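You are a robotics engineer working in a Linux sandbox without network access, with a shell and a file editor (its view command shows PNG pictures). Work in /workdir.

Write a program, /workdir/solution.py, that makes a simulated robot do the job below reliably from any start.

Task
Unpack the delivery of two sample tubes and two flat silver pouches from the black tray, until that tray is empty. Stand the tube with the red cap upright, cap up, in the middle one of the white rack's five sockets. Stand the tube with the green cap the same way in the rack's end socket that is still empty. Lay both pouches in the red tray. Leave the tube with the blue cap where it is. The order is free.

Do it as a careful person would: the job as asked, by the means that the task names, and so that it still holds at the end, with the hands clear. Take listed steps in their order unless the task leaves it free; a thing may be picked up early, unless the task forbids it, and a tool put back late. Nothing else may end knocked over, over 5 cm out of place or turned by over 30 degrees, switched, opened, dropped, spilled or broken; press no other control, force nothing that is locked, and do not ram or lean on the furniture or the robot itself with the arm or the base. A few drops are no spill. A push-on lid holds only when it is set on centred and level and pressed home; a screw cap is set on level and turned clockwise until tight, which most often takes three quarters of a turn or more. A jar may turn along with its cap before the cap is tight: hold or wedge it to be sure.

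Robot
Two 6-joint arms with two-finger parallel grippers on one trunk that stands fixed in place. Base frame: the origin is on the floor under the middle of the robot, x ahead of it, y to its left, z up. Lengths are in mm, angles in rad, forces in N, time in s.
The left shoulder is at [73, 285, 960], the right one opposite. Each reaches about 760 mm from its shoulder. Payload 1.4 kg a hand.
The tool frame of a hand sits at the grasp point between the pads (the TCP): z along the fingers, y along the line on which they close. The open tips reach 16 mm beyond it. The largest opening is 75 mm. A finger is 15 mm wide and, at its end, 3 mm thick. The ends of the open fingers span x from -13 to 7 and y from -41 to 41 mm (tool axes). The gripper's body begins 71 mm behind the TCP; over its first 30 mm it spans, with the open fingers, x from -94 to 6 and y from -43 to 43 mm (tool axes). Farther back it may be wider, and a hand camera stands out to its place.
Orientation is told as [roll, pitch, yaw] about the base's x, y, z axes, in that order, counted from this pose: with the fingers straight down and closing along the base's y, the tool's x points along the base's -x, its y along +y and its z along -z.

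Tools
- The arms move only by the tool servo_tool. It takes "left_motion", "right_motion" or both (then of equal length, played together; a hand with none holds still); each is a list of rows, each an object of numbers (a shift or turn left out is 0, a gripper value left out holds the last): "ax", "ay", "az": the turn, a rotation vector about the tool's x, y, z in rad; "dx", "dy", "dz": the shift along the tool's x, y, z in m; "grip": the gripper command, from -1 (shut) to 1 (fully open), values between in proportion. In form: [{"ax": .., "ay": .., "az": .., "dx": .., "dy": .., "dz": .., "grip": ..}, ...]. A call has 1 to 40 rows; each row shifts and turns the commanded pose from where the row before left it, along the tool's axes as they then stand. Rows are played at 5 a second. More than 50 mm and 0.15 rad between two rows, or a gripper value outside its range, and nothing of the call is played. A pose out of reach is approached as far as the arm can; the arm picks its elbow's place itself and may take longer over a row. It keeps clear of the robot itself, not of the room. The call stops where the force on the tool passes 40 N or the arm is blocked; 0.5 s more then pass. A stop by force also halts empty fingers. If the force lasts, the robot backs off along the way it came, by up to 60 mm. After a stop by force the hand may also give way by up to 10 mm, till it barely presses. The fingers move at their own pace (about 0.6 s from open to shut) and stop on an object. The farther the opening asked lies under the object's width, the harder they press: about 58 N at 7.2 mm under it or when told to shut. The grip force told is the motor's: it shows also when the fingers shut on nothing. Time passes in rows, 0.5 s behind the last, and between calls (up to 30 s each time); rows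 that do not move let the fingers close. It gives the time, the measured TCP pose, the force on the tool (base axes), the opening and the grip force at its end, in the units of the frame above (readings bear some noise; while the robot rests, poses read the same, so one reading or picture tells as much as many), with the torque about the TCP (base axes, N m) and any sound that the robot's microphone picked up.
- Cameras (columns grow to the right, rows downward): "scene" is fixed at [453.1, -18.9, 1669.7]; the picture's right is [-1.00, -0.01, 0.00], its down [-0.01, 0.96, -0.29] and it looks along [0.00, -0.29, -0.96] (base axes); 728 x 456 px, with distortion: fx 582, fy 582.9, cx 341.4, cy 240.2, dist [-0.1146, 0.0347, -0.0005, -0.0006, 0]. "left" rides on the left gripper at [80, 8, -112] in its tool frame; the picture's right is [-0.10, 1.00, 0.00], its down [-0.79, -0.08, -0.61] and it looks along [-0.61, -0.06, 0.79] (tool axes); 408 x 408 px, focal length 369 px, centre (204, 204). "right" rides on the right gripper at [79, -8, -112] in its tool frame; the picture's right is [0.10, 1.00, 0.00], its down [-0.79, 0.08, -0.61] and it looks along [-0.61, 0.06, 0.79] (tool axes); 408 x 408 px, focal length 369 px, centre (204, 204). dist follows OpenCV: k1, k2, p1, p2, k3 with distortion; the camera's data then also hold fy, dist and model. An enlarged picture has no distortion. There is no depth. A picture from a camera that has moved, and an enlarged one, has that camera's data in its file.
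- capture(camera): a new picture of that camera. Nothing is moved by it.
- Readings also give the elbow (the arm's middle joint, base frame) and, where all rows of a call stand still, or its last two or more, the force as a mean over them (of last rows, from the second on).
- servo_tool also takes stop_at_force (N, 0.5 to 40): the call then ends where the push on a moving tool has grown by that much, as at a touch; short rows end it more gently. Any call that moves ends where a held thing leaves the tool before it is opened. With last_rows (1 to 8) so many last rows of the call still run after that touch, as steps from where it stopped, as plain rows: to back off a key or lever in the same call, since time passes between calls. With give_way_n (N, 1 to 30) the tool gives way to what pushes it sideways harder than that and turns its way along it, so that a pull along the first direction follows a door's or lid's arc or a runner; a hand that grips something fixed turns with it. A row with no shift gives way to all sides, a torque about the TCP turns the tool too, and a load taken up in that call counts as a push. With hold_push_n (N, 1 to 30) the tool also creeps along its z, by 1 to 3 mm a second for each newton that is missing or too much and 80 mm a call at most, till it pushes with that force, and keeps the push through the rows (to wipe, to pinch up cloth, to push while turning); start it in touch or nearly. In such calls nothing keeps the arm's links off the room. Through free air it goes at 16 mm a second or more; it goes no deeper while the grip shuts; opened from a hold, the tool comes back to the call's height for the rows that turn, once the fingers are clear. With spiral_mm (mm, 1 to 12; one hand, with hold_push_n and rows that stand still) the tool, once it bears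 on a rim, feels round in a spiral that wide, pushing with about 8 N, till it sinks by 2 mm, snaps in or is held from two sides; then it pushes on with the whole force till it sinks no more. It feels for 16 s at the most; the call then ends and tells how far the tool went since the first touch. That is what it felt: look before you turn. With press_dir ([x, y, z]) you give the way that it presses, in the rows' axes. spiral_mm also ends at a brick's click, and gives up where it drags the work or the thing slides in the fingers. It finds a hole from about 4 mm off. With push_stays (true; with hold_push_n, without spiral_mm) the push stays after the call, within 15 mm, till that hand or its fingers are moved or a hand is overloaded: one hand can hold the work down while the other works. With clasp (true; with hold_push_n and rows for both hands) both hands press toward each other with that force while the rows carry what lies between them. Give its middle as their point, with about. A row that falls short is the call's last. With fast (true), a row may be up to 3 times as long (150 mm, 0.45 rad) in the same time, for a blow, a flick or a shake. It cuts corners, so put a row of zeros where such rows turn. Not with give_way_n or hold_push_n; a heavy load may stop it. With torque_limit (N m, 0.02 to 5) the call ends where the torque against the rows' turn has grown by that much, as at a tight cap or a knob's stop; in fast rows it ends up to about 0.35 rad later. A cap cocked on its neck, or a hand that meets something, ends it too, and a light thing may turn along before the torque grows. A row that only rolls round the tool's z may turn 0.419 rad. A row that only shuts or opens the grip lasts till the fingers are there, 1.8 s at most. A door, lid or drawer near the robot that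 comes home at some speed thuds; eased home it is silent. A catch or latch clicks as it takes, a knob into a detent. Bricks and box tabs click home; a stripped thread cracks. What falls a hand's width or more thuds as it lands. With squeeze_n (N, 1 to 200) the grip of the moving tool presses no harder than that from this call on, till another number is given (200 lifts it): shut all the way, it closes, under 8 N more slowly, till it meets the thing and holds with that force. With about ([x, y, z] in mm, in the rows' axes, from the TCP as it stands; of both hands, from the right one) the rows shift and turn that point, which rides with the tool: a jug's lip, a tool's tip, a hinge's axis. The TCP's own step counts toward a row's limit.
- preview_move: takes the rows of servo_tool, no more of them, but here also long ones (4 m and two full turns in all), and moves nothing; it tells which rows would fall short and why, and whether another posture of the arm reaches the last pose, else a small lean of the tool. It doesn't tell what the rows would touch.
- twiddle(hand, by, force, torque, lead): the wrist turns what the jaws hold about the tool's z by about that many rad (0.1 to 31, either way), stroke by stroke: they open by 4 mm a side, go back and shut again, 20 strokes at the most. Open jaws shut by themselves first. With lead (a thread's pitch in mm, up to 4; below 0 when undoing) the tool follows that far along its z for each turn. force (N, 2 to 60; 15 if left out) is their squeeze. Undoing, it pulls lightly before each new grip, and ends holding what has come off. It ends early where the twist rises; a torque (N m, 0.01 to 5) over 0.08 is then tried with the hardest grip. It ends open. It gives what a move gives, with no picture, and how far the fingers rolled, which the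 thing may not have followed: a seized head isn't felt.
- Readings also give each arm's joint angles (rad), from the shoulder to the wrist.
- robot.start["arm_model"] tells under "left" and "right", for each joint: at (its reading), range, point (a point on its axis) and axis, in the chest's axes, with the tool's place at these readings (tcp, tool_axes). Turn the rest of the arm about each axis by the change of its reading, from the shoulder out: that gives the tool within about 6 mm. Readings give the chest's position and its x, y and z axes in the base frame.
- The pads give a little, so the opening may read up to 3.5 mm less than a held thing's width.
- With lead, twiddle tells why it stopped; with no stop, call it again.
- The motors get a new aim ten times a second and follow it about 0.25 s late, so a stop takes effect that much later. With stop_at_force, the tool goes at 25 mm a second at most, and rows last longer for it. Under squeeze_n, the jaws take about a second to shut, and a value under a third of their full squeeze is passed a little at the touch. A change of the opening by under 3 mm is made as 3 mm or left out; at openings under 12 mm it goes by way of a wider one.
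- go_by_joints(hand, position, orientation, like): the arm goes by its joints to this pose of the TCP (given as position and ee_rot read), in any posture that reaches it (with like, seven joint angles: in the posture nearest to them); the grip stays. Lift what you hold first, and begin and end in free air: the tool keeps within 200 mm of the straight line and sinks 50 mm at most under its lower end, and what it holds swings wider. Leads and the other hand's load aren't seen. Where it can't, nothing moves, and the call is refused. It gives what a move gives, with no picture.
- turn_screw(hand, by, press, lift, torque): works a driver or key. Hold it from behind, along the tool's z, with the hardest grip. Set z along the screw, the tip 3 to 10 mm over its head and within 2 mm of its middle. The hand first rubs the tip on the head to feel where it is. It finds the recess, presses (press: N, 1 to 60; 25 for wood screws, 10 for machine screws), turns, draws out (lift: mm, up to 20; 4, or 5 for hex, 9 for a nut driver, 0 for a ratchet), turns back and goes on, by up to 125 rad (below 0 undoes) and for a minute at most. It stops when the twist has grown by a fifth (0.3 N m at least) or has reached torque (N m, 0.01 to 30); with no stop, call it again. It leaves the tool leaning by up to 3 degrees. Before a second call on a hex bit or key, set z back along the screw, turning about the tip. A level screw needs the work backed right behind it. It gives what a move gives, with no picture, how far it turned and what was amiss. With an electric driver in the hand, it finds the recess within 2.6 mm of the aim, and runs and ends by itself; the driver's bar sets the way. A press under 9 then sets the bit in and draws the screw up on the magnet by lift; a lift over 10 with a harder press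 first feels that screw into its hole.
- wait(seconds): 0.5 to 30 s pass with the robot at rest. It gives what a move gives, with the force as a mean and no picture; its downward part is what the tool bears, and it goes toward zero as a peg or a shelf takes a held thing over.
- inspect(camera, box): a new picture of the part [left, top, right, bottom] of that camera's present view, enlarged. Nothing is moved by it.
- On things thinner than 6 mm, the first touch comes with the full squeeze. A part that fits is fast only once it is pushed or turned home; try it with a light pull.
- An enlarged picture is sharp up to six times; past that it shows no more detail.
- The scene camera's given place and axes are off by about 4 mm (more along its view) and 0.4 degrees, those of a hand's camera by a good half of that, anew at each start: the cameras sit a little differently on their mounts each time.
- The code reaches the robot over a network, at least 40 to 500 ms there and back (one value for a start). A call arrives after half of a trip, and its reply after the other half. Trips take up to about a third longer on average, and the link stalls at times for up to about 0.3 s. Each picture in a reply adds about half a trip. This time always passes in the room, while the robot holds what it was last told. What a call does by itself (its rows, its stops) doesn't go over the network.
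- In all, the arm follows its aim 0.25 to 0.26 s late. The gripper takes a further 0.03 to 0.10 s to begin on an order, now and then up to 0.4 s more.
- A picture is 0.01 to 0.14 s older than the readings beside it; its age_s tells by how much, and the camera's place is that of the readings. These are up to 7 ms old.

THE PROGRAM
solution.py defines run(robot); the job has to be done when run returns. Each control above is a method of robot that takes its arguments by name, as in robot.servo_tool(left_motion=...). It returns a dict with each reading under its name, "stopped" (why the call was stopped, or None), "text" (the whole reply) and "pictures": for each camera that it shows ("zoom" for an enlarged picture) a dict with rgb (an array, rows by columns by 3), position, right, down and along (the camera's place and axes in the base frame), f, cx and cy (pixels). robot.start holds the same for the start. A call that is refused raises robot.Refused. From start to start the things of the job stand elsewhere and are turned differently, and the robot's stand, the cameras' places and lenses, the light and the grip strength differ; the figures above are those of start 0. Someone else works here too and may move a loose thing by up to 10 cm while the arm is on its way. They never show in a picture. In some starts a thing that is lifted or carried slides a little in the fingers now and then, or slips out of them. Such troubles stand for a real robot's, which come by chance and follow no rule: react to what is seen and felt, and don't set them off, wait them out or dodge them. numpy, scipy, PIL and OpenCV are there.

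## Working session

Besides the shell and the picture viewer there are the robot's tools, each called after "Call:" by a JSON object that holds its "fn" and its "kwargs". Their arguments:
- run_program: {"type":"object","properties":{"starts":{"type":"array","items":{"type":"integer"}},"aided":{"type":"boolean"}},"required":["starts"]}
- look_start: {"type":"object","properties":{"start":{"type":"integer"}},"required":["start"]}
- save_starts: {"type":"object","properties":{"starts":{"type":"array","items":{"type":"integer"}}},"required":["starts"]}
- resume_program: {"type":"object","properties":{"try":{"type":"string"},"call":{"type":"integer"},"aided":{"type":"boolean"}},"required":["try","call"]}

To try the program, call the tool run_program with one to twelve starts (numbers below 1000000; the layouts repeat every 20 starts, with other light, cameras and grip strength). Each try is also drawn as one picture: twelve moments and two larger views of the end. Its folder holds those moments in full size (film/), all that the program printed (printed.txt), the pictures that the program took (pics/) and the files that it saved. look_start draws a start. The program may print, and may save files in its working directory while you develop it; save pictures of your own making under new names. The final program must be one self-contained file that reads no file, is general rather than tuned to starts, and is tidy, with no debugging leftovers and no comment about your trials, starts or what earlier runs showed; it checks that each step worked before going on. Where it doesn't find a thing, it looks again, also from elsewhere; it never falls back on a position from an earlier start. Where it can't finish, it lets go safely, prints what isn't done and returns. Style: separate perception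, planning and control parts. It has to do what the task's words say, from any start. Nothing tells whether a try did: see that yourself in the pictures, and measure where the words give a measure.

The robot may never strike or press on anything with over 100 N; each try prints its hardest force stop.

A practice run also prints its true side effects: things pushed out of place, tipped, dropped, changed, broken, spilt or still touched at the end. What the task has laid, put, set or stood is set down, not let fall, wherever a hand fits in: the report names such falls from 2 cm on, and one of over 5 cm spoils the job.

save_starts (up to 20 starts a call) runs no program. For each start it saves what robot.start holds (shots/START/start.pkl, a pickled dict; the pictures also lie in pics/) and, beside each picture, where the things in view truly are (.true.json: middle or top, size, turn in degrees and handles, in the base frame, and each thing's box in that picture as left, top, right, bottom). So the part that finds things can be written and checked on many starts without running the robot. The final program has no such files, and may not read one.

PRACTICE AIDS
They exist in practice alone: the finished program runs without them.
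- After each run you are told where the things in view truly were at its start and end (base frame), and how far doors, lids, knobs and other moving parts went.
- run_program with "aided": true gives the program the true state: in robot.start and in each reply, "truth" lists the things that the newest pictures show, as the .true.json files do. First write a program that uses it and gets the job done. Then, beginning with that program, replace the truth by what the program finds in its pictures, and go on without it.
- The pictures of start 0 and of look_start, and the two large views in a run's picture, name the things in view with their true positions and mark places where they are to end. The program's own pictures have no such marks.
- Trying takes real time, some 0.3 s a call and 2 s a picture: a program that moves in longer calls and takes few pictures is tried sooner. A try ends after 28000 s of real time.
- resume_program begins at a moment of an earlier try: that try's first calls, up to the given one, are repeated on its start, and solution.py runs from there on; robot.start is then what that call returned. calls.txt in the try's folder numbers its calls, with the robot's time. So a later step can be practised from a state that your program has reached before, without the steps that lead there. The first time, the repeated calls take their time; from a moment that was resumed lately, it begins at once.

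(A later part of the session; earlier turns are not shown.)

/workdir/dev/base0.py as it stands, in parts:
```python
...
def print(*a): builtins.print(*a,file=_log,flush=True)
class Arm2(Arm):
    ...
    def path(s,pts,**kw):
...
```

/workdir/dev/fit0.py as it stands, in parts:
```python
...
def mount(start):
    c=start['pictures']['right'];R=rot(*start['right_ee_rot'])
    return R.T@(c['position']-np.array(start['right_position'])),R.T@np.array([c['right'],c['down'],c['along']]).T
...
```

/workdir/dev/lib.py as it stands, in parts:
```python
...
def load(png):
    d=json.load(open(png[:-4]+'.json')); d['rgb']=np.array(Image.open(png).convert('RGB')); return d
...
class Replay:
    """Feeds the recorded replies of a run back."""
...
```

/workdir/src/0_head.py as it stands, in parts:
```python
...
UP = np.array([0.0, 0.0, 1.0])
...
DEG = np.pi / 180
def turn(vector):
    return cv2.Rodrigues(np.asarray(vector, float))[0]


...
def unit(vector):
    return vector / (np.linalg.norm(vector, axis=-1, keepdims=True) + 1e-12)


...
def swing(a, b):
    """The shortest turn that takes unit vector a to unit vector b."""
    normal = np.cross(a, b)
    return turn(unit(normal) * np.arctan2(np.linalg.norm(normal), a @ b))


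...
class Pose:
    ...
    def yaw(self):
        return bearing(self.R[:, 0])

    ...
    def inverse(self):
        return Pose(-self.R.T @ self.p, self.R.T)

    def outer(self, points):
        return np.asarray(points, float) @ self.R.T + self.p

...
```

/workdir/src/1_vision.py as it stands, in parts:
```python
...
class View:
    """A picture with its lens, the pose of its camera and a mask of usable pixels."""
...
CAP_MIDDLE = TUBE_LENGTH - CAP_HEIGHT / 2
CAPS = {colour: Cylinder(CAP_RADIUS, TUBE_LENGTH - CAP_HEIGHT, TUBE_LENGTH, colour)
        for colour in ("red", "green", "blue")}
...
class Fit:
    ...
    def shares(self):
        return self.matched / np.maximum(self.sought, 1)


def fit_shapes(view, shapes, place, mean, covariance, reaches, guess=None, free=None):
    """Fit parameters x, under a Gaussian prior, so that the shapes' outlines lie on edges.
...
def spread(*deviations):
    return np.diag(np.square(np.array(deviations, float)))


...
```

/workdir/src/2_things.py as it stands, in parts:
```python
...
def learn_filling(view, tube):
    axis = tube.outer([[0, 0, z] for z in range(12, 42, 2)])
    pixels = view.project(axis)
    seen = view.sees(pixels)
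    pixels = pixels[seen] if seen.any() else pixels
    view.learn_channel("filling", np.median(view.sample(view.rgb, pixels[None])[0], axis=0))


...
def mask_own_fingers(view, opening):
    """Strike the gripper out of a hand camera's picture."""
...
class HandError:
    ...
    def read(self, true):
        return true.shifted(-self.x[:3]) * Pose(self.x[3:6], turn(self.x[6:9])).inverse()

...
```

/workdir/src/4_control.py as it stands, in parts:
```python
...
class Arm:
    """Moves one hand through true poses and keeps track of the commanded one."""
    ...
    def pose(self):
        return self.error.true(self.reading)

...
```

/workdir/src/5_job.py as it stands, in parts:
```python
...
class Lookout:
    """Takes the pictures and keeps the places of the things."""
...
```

```bash
cd /workdir && cat > /tmp/cap.py <<'P'
exec(open('/workdir/dev/lib.py').read())
import re
def capfit(view,colour,tool,held,shapes,x0=None):
    to_camera = view.pose.inverse() * tool
    cap = held.outer(UP * CAP_MIDDLE); across = np.cross([0, 1, 0], held.axis)
    def in_hand(x):
        turned = turn(x[3] * across + [0, x[4], 0]) @ held.R
        middle = cap + x[0] * across + [0, x[1], 0] + x[2] * held.axis
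        return Pose(middle - turned @ UP * CAP_MIDDLE, turned)
    learn_filling(view, tool*held)
    f=fit_shapes(view,shapes,lambda x:[to_camera*in_hand(x)]*len(shapes),np.zeros(5),spread(.5,.5,1.5,.1*DEG,6*DEG),(5,3,3))
    return f
for run in sorted(os.path.basename(r) for r in glob.glob('/workdir/runs/01[23]_*')):
    calls=pickle.load(open(f'/workdir/runs/{run}/calls.pkl','rb'))
    L=open(f'/workdir/runs/{run}/log.txt').read().split('\n')
    r=Replay(run); arm=Arm(r,'right'); lk=Lookout(r,arm); k=-1
    fresh=False; out=''
    for j,l in enumerate(L):
        if 'plan heading' in l: k+=1; fresh=True; out+='\n   '
        m=re.search(r'#(\d+)\] held held=<\[(.*?)\] yaw(\S+) z\[(.*?)\]',l)
        if not m: continue
        i=int(m[1]); v=View(calls[i][2]['pictures']['right']); mask_own_fingers(v,21)
        tool=v.pose*lk.mount.inverse(); colour=['green','red'][k]
        if fresh:
            ax=unit(np.array(m[4].split(),float)); held=Pose(np.array(m[2].split(),float),swing(UP,ax)); ref=None
        f=capfit(v,colour,tool,held,[CAPS[colour]])
        if fresh: ref=f.x; fresh=False; out+='ref%.1f(%.2f) '%(f.x[4]/DEG,f.shares[0]); continue
        d=f.x-ref; out+='[%.1f %.1f %.1f|%.1f] '%(d[0],d[1],d[2],d[4]/DEG)
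    print(run,out[:700])
P
python3 /tmp/cap.py
```

```text
012_start0 
   ref0.1(0.86) [-0.0 0.0 -0.3|3.0] [-0.0 0.1 -0.3|3.0] [0.0 0.1 -0.1|3.0] [0.0 0.0 -0.1|3.0] [0.0 0.0 -0.1|3.0] [0.0 0.1 -0.1|3.0] 
   ref-0.2(1.00) [0.0 -0.0 0.1|0.3] [0.0 0.0 0.1|0.3] 
012_start1 
   ref-0.5(1.00) [0.0 -0.0 0.1|-0.1] [0.0 -0.0 0.1|-0.2] 
   ref-0.1(1.00) [0.0 0.0 0.1|0.6] [0.0 -0.0 0.1|0.8] 
012_start2 
   ref-0.2(1.00) [0.0 -0.0 -0.2|3.0] [0.0 -0.0 -0.1|3.0] 
   ref0.5(1.00) [0.0 -0.1 0.1|1.2] [0.0 -0.1 0.1|1.4] [0.0 -0.1 0.1|1.7] [0.0 -0.1 0.1|1.5] 
012_start3 
   ref-0.1(1.00) [-0.0 0.0 -0.9|0.6] [-0.0 0.0 -0.9|0.6] 
   ref-0.2(1.00) [-0.1 -0.0 -1.8|-0.1] [-0.1 -0.0 -1.8|-0.0] 
012_start5 
   ref-0.2(1.00) [-0.1 -0.0 -1.1|1.6] [-0.2 -0.1 -3.1|1.9] 
   ref0.5(1.00) [0.0 0.0 0.1|1.0] [0.0 0.0 0.1|1.1] 
012_start6 
   ref0.1(1.00) [0.0 -0.0 -0.0|1.9] [0.0 -0.0 -0.0|1.7] 
   ref-0.0(1.00) [0.0 0.0 0.1|1.1] [0.0 -0.0 0.2|1.2] 
013_start0 
   ref-0.4(1.00) [-0.0 0.0 -0.0|0.8] [-0.0 0.0 -0.0|0.8] 
   ref-0.3(1.00) [0.0 -0.0 0.1|0.2] [0.0 0.0 0.1|0.2] 
013_start1 
   ref-0.1(1.00) [0.0 0.0 0.1|0.3] [0.0 0.0 0.1|0.4] 
   ref-0.1(1.00) [0.0 -0.0 0.1|0.6] [0.0 -0.0 0.0|0.6] [0.0 -0.0 0.0|0.5] [0.0 -0.0 0.0|0.6] 
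013_start2 
   ref-0.2(1.00) [0.0 -0.0 -0.2|3.1] [0.0 -0.0 -0.1|3.3] [0.0 -0.0 -0.1|3.7] [0.0 -0.1 -0.2|3.2] [0.0 -0.0 -0.2|3.1] [0.0 -0.0 -0.2|3.2] [0.0 -0.0 -0.2|3.2] [0.0 -0.0 -0.2|3.2] [0.0 -0.1 -0.2|3.2] [0.0 -0.1 -0.2|3.1] 
013_start3 
   ref-0.1(1.00) [-0.1 -0.1 -1.4|0.5] [-0.1 -0.1 -1.4|0.6] 
   ref-0.7(1.00) [0.0 -0.0 0.0|0.3] [0.0 -0.0 0.1|0.8] 
013_start5 
   ref0.0(1.00) [-0.1 0.0 -1.3|1.9] [-0.1 0.0 -1.2|1.9] 
   ref0.2(0.93) [0.0 -0.0 0.1|0.7] [0.0 -0.0 0.1|0.4] 
013_start6 
   ref0.3(1.00) [-0.0 0.0 -0.2|1.5] [-0.0 -0.0 -0.1|1.5] 
   ref-0.5(1.00) [-0.1 -0.1 -1.3|0.9] [-0.1 -0.1 -1.3|0.8] 
```

```bash
cd /workdir && cut -c1-200 runs/013_start2/log.txt | sed -n '7,62p'; grep -a -E "refit|held|high|over|in \[|TRUE" runs/012_start2/log.txt | cut -c1-160 | head -16;  grep -a -E "refit|held|high|over|in \[|TRUE" runs/012_start0/log.txt | cut -c1-160 | head -24
```

```text
[6s #3]        tubes={red:[ 554.3 -411.6  746.4], green:[ 433.8 -411.7  746.4], blue:[ 413.6 -301.9  747.4]} pouches=((<[ 427.6 -552.6  754.4] yaw-90.0 z[ 0.   0.  57.3]>, 0.98, 1.89), (<[ 557.6 -552.
[12s #4]    mv r 11 aim [ 404.  -301.4  922.4] off [-3.  -0.8  1.4] tilt 11.92 F [-4.6 -0.3 -1. ] w 75.00 g 0.00 
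[12s #5] glance good=True x=[-0.2 -3.8  2.3 -0.1 -1.7 -0.6] r=[0.6 2.  2.8] seen={black tray:(1.00, 47), red tray:(1.00, 41), rack:(0.95, 276)}
[12s #5] plan heading=-16.63 tilt=16.00
[15s #6]    mv r 6 aim [ 411.4 -405.   869.1] off [2.  1.1 4.5] tilt 16.42 F [ 2.8 -0.1  2.7] w 75.00 g 0.10 
[15s #7] glance good=True x=[ 1.2  0.3  2.7  1.8 -2.3 -1.8] r=[0.2 2.4 2.6] seen={black tray:(0.98, 47), red tray:(0.00, 0), rack:(0.72, 165)}
[15s #7]    cap green tube=[ 433.9 -412.5  747.3] share=1.00
[17s #8]    mv r 7 aim [ 435.5 -413.   826. ] off [1.6 0.7 5.3] tilt 16.55 F [-0.6  0.1  3.1] w 50.10 g 0.00 
[17s #9] glance good=True x=[ 1.3  0.6  2.4  1.9 -2.3 -1.8] r=[0.3 2.4 2.6] seen={black tray:(1.00, 32), red tray:(0.00, 0), rack:(0.54, 93)}
[17s #9]    cap green tube=[ 433.1 -412.9  747.7] share=0.98
[19s #10]    mv r 3 aim [ 433.1 -414.1  816.6] off [2.2 0.2 5.6] tilt 16.14 F [1.  0.2 1.7] w 50.10 g 0.00 
[22s #11]    mv r 4 aim [ 433.1 -414.1  816.6] off [1.  0.1 3.2] tilt 15.97 F [-0.5  1.1  0.5] w 21.00 g 21.30 
[22s #12]       TRUE suspension tube (430.00, -407.00, 787.00) size (22.00, 22.00, 85.00) yaw 3.00 tilt 2 (744.00, 830.00)
[22s #12] glance good=True x=[ 1.4  0.4  1.9  1.9 -2.2 -1.8] r=[0.2 2.4 2.6] seen={black tray:(1.00, 42), red tray:(0.00, 0), rack:(0.57, 76)}
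[22s #12] refit same=[0.33, 0.63, 0.41] best=[1.0, 0.82, 0.89] x=[-2.   4.1  0.4] r=[-2.2 -1.4]
[22s #12] held held=<[20.9  1.8 68.5] yaw162.6 z[-14.4   2.2 -55.4]>
[24s #13]    mv r 6 aim [ 433.2 -414.3  876. ] off [-3.9  2.  -7.9] tilt 14.20 F [ 0.7  0.3 -3.2] w 21.00 g 21.00 
[27s #14]    mv r 8 aim [ 540.1 -332.   875.8] off [-1.2 -2.8  4.3] tilt 14.88 F [-7.8  1.3 -1.4] w 21.00 g 21.40 
[27s #15]       TRUE suspension tube (532.00, -333.00, 848.00) size (22.00, 22.00, 85.00) yaw 19.00 tilt 0 (805.00, 890.00)
[27s #15] glance good=True x=[ 2.7 -3.4  2.   3.5 -2.3 -2.7] r=[0.5 2.5 2.9] seen={black tray:(1.00, 33), red tray:(1.00, 17), rack:(0.92, 98)}
[27s #15] held held=<[20.9  1.8 68.5] yaw162.6 z[-14.4   2.2 -55.4]>
[30s #16]    mv r 9 aim [ 577.3 -305.9  860.8] off [-0.7 -1.3  1.9] tilt 14.32 F [ 1.8 -0.5  0.4] w 21.00 g 20.80 
[30s #17]       TRUE suspension tube (569.00, -302.00, 829.00) size (22.00, 22.00, 85.00) yaw 20.00 tilt 1 (787.00, 872.00)
[30s #17] glance good=True x=[ 2.6 -3.6  0.5  3.6 -2.3 -2.7] r=[0.5 2.2 2.9] seen={black tray:(1.00, 23), red tray:(1.00, 16), rack:(0.98, 60)}
[30s #17] held held=<[20.9  1.8 68.5] yaw162.6 z[-14.4   2.2 -55.4]>
[30s #17] high [-1.5 -1.4  7.4]
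[31s #18]    mv r 3 aim [ 578.3 -304.5  856.4] off [-2.4 -1.  -0. ] tilt 14.41 F [0.9, -0.3, -0.1] w 21.00 g 21.30 
[31s #18] over [-2.1  0.4  2.6]
[33s #19]    mv r 5 aim [ 577.5 -305.8  883.8] off [ 0.4 -0.4  3.8] tilt 15.37 F [-7.6  0.2 -1.6] w 21.00 g 21.00 
[33s #20]       TRUE suspension tube (571.00, -300.00, 856.00) size (22.00, 22.00, 85.00) yaw 20.00 tilt 1 (813.00, 899.00)
[33s #20] glance good=True x=[ 2.4 -3.4  0.4  3.6 -2.3 -2.7] r=[0.5 2.2 2.9] seen={black tray:(1.00, 21), red tray:(1.00, 16), rack:(0.98, 45)}
[33s #20] refit same=[1.0, 0.53, 0.37] best=[1.0, 0.43, 0.68] x=[0.05, -0.08, -0.11] r=[0.5 3.7]
[33s #20] held held=<[25.7  2.5 67.2] yaw162.3 z[-17.9   1.7 -54.4]>
[36s #21]    mv r 6 aim [ 578.1 -305.9  861.2] off [-1.7 -0.3 -5.1] tilt 17.27 F [ 6.9 -0.5  0.5] w 21.00 g 21.40 
[36s #22]       TRUE suspension tube (571.00, -301.00, 823.00) size (22.00, 22.00, 85.00) yaw 20.00 tilt 2 (781.00, 866.00)
[36s #22] glance good=True x=[ 2.8 -3.5 -0.5  3.9 -2.3 -2.8] r=[0.5 2.2 2.9] seen={black tray:(1.00, 23), red tray:(1.00, 15), rack:(0.98, 57)}
[36s #22] refit same=[1.0, 0.34, 0.26] best=[1.0, 0.5, 0.79] x=[0.06, 0.28, -0.19] r=[-0.6 -1.5]
[36s #22] held held=<[23.8  1.9 68. ] yaw162.4 z[-16.5   2.3 -54.8]>
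[36s #22] high [-0.76, -0.56, 0.9]
[37s #23]    mv r 3 aim [ 579.4 -305.7  857.3] off [-0.5 -0.7  1.9] tilt 17.78 F [-6.7 -0.4 -0.1] w 21.00 g 20.90 
[37s #23] over [ 2.4 -0.9  4.8]
[39s #24]    mv r 5 aim [ 577.7 -306.   884.2] off [-0.6 -0.8  3.3] tilt 17.10 F [-9.2 -0.6 -1.9] w 21.00 g 21.30 
[39s #25] glance good=True x=[ 2.9 -3.2 -0.3  3.9 -2.3 -2.8] r=[0.5 2.2 2.9] seen={black tray:(1.00, 22), red tray:(1.00, 14), rack:(0.97, 34)}
[39s #25] held held=<[23.8  1.9 68. ] yaw162.4 z[-16.5   2.3 -54.8]>
[41s #26]    mv r 5 aim [ 577.7 -306.2  861.2] off [ 0.8 -0.6  6.3] tilt 17.15 F [3.2 0.8 1.9] w 21.00 g 21.10 
[41s #27]       TRUE suspension tube (573.00, -300.00, 836.00) size (22.00, 22.00, 85.00) yaw 20.00 tilt 2 (793.00, 879.00)
[41s #27] glance good=True x=[ 3.  -2.8 -0.1  3.9 -2.3 -2.8] r=[0.5 2.2 2.8] seen={black tray:(1.00, 21), red tray:(1.00, 15), rack:(0.98, 47)}
[41s #27] held held=<[23.8  1.9 68. ] yaw162.4 z[-16.5   2.3 -54.8]>
[41s #27] high [ 1.4 -0.4 13.5]
[43s #28]    mv r 4 aim [ 576.8 -305.7  852.9] off [-0.4 -0.8  2.5] tilt 16.76 F [-5.5  0.  -0.9] w 21.00 g 21.10 
[43s #28] over [-1.3 -0.5  1.2]
[45s #29]    mv r 5 aim [ 578.  -305.4  837.8] off [ 0.2 -0.8 14.9] tilt 17.27 F [4.7 0.9 5.1] w 21.00 g 21.10 
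[45s #29] in [ 1.1 -0.2 -1.6]
[47s #30]    mv r 7 aim [ 577.6 -306.3  884.2] off [-0.71, -0.2, -0.42] tilt 16.82 F [-5.3  0.9 -0.6] w 21.00 g 21.10 
[47s #31]       TRUE suspension tube (571.00, -300.00, 852.00) size (22.00, 22.00, 85.00) yaw 20.00 tilt 2 (809.00, 895.00)
[47s #31] glance good=True x=[ 3.  -2.6 -0.   3.9 -2.2 -2.8] r=[0.5 2.2 2.8] seen={black tray:(1.00, 21), red tray:(1.00, 15), rack:(1.00, 42)}
[22s #12]       TRUE suspension tube (431.00, -407.00, 787.00) size (22.00, 22.00, 85.00) yaw 2.00 tilt 2 (744.00, 830.00)
[22s #12] refit same=[0.33, 0.48, 0.46] best=[1.0, 0.86, 0.89] x=[-1.1  4.4  0.3] r=[-2.6 -0.6]
[22s #12] held held=<[21.1  1.5 69. ] yaw162.8 z[-15.1   2.5 -55.2]>
[27s #15]       TRUE suspension tube (532.00, -332.00, 847.00) size (22.00, 22.00, 85.00) yaw 18.00 tilt 1 (804.00, 890.00)
[27s #15] held held=<[21.1  1.5 69. ] yaw162.8 z[-15.1   2.5 -55.2]>
[30s #17]       TRUE suspension tube (571.00, -301.00, 833.00) size (22.00, 22.00, 85.00) yaw 19.00 tilt 1 (790.00, 876.00)
[30s #17] held held=<[21.1  1.5 69. ] yaw162.8 z[-15.1   2.5 -55.2]>
[30s #17] high [ 0.5 -0.8 10.9]
[31s #18] over [ 0.7 -0.2  7.7]
[33s #19] in [  1.6   0.2 -13.8]
[35s #21]       TRUE suspension tube (571.00, -300.00, 788.00) size (22.00, 22.00, 85.00) yaw 19.00 tilt 1 (745.00, 830.00)
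[49s #31]       TRUE suspension tube (551.00, -406.00, 787.00) size (22.00, 22.00, 85.00) yaw 5.00 tilt 2 (744.00, 830.00)
[49s #31] refit same=[0.27, 0.11, 0.26] best=[1.0, 0.84, 1.0] x=[-0.7  5.3  0.2] r=[-2.4 -0.6]
[49s #31] held held=<[20.9  1.8 69.8] yaw166.8 z[-15.    2.5 -55.2]>
[53s #34]       TRUE suspension tube (452.00, -330.00, 841.00) size (22.00, 22.00, 85.00) yaw 17.00 tilt 1 (798.00, 884.00)
[53s #34] held held=<[20.9  1.8 69.8] yaw166.8 z[-15.    2.5 -55.2]>
[12s #5]       TRUE tube rack (540.00, -300.00, 760.00) size (214.00, 60.00, 40.00) yaw 0.00 tilt 0 (740.00, 780.00)
[23s #12] refit same=[0.56, 0.17, 0.15] best=[0.8, 0.57, 0.81] x=[-2.   1.1  1.4] r=[-0.1 -1.2]
[23s #12] held held=<[39.8  1.2 60.8] yaw162.5 z[-28.5   0.2 -49.7]>
[27s #15]       TRUE suspension tube (583.00, -325.00, 845.00) size (22.00, 22.00, 85.00) yaw 15.00 tilt 1 (802.00, 887.00)
[27s #15] refit same=[0.53, 0.39, 0.79] best=[1.0, 0.39, 0.84] x=[ 2.5  0.3 -1.4] r=[-0.2  1.3]
[27s #15] held held=<[37.1  2.1 65. ] yaw162.5 z[-28.5   0.2 -49.7]>
[30s #17]       TRUE suspension tube (618.00, -299.00, 836.00) size (22.00, 22.00, 85.00) yaw 15.00 tilt 1 (793.00, 879.00)
[30s #17] refit same=[1.0, 0.5, 0.02] best=[1.0, 0.36, 0.81] x=[-0.23, -0.3, 0.04] r=[-0.3  2. ]
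[30s #17] held held=<[39.7  1.4 63.4] yaw162.1 z[-30.3   0.5 -48.6]>
[30s #17] high [-2.4  0.5 12.9]
[32s #18] over [-2.2 -0.6 -6. ]
[34s #20]       TRUE suspension tube (616.00, -299.00, 839.00) size (22.00, 22.00, 85.00) yaw 15.00 tilt 1 (797.00, 882.00)
[34s #20] held held=<[39.7  1.4 63.4] yaw162.1 z[-30.3   0.5 -48.6]>
[36s #22]       TRUE suspension tube (617.00, -299.00, 828.00) size (22.00, 22.00, 85.00) yaw 15.00 tilt 1 (785.00, 870.00)
[36s #22] held held=<[39.7  1.4 63.4] yaw162.1 z[-30.3   0.5 -48.6]>
[36s #22] high [-1.4  0.4  3.9]
[37s #23] over [-1.8  0.6 -4.7]
[39s #24] in [ 2.   0.1 -6.5]
[41s #26]       TRUE suspension tube (617.00, -299.00, 845.00) size (22.00, 22.00, 85.00) yaw 15.00 tilt 1 (802.00, 887.00)
[41s #26] refit same=[0.88, 0.36, 0.21] best=[1.0, 0.36, 0.21] x=[0.13, 0.16, 0.22] r=[-0.1 -2.3]
[41s #26] held held=<[39.7  1.4 63.4] yaw162.1 z[-30.3   0.5 -48.6]>
[43s #28] held held=<[39.7  1.4 63.4] yaw162.1 z[-30.3   0.5 -48.6]>
[43s #28] high [ 0.7  1.5 10.1]
[44s #29] over [-0.8  0.6  4.3]
```

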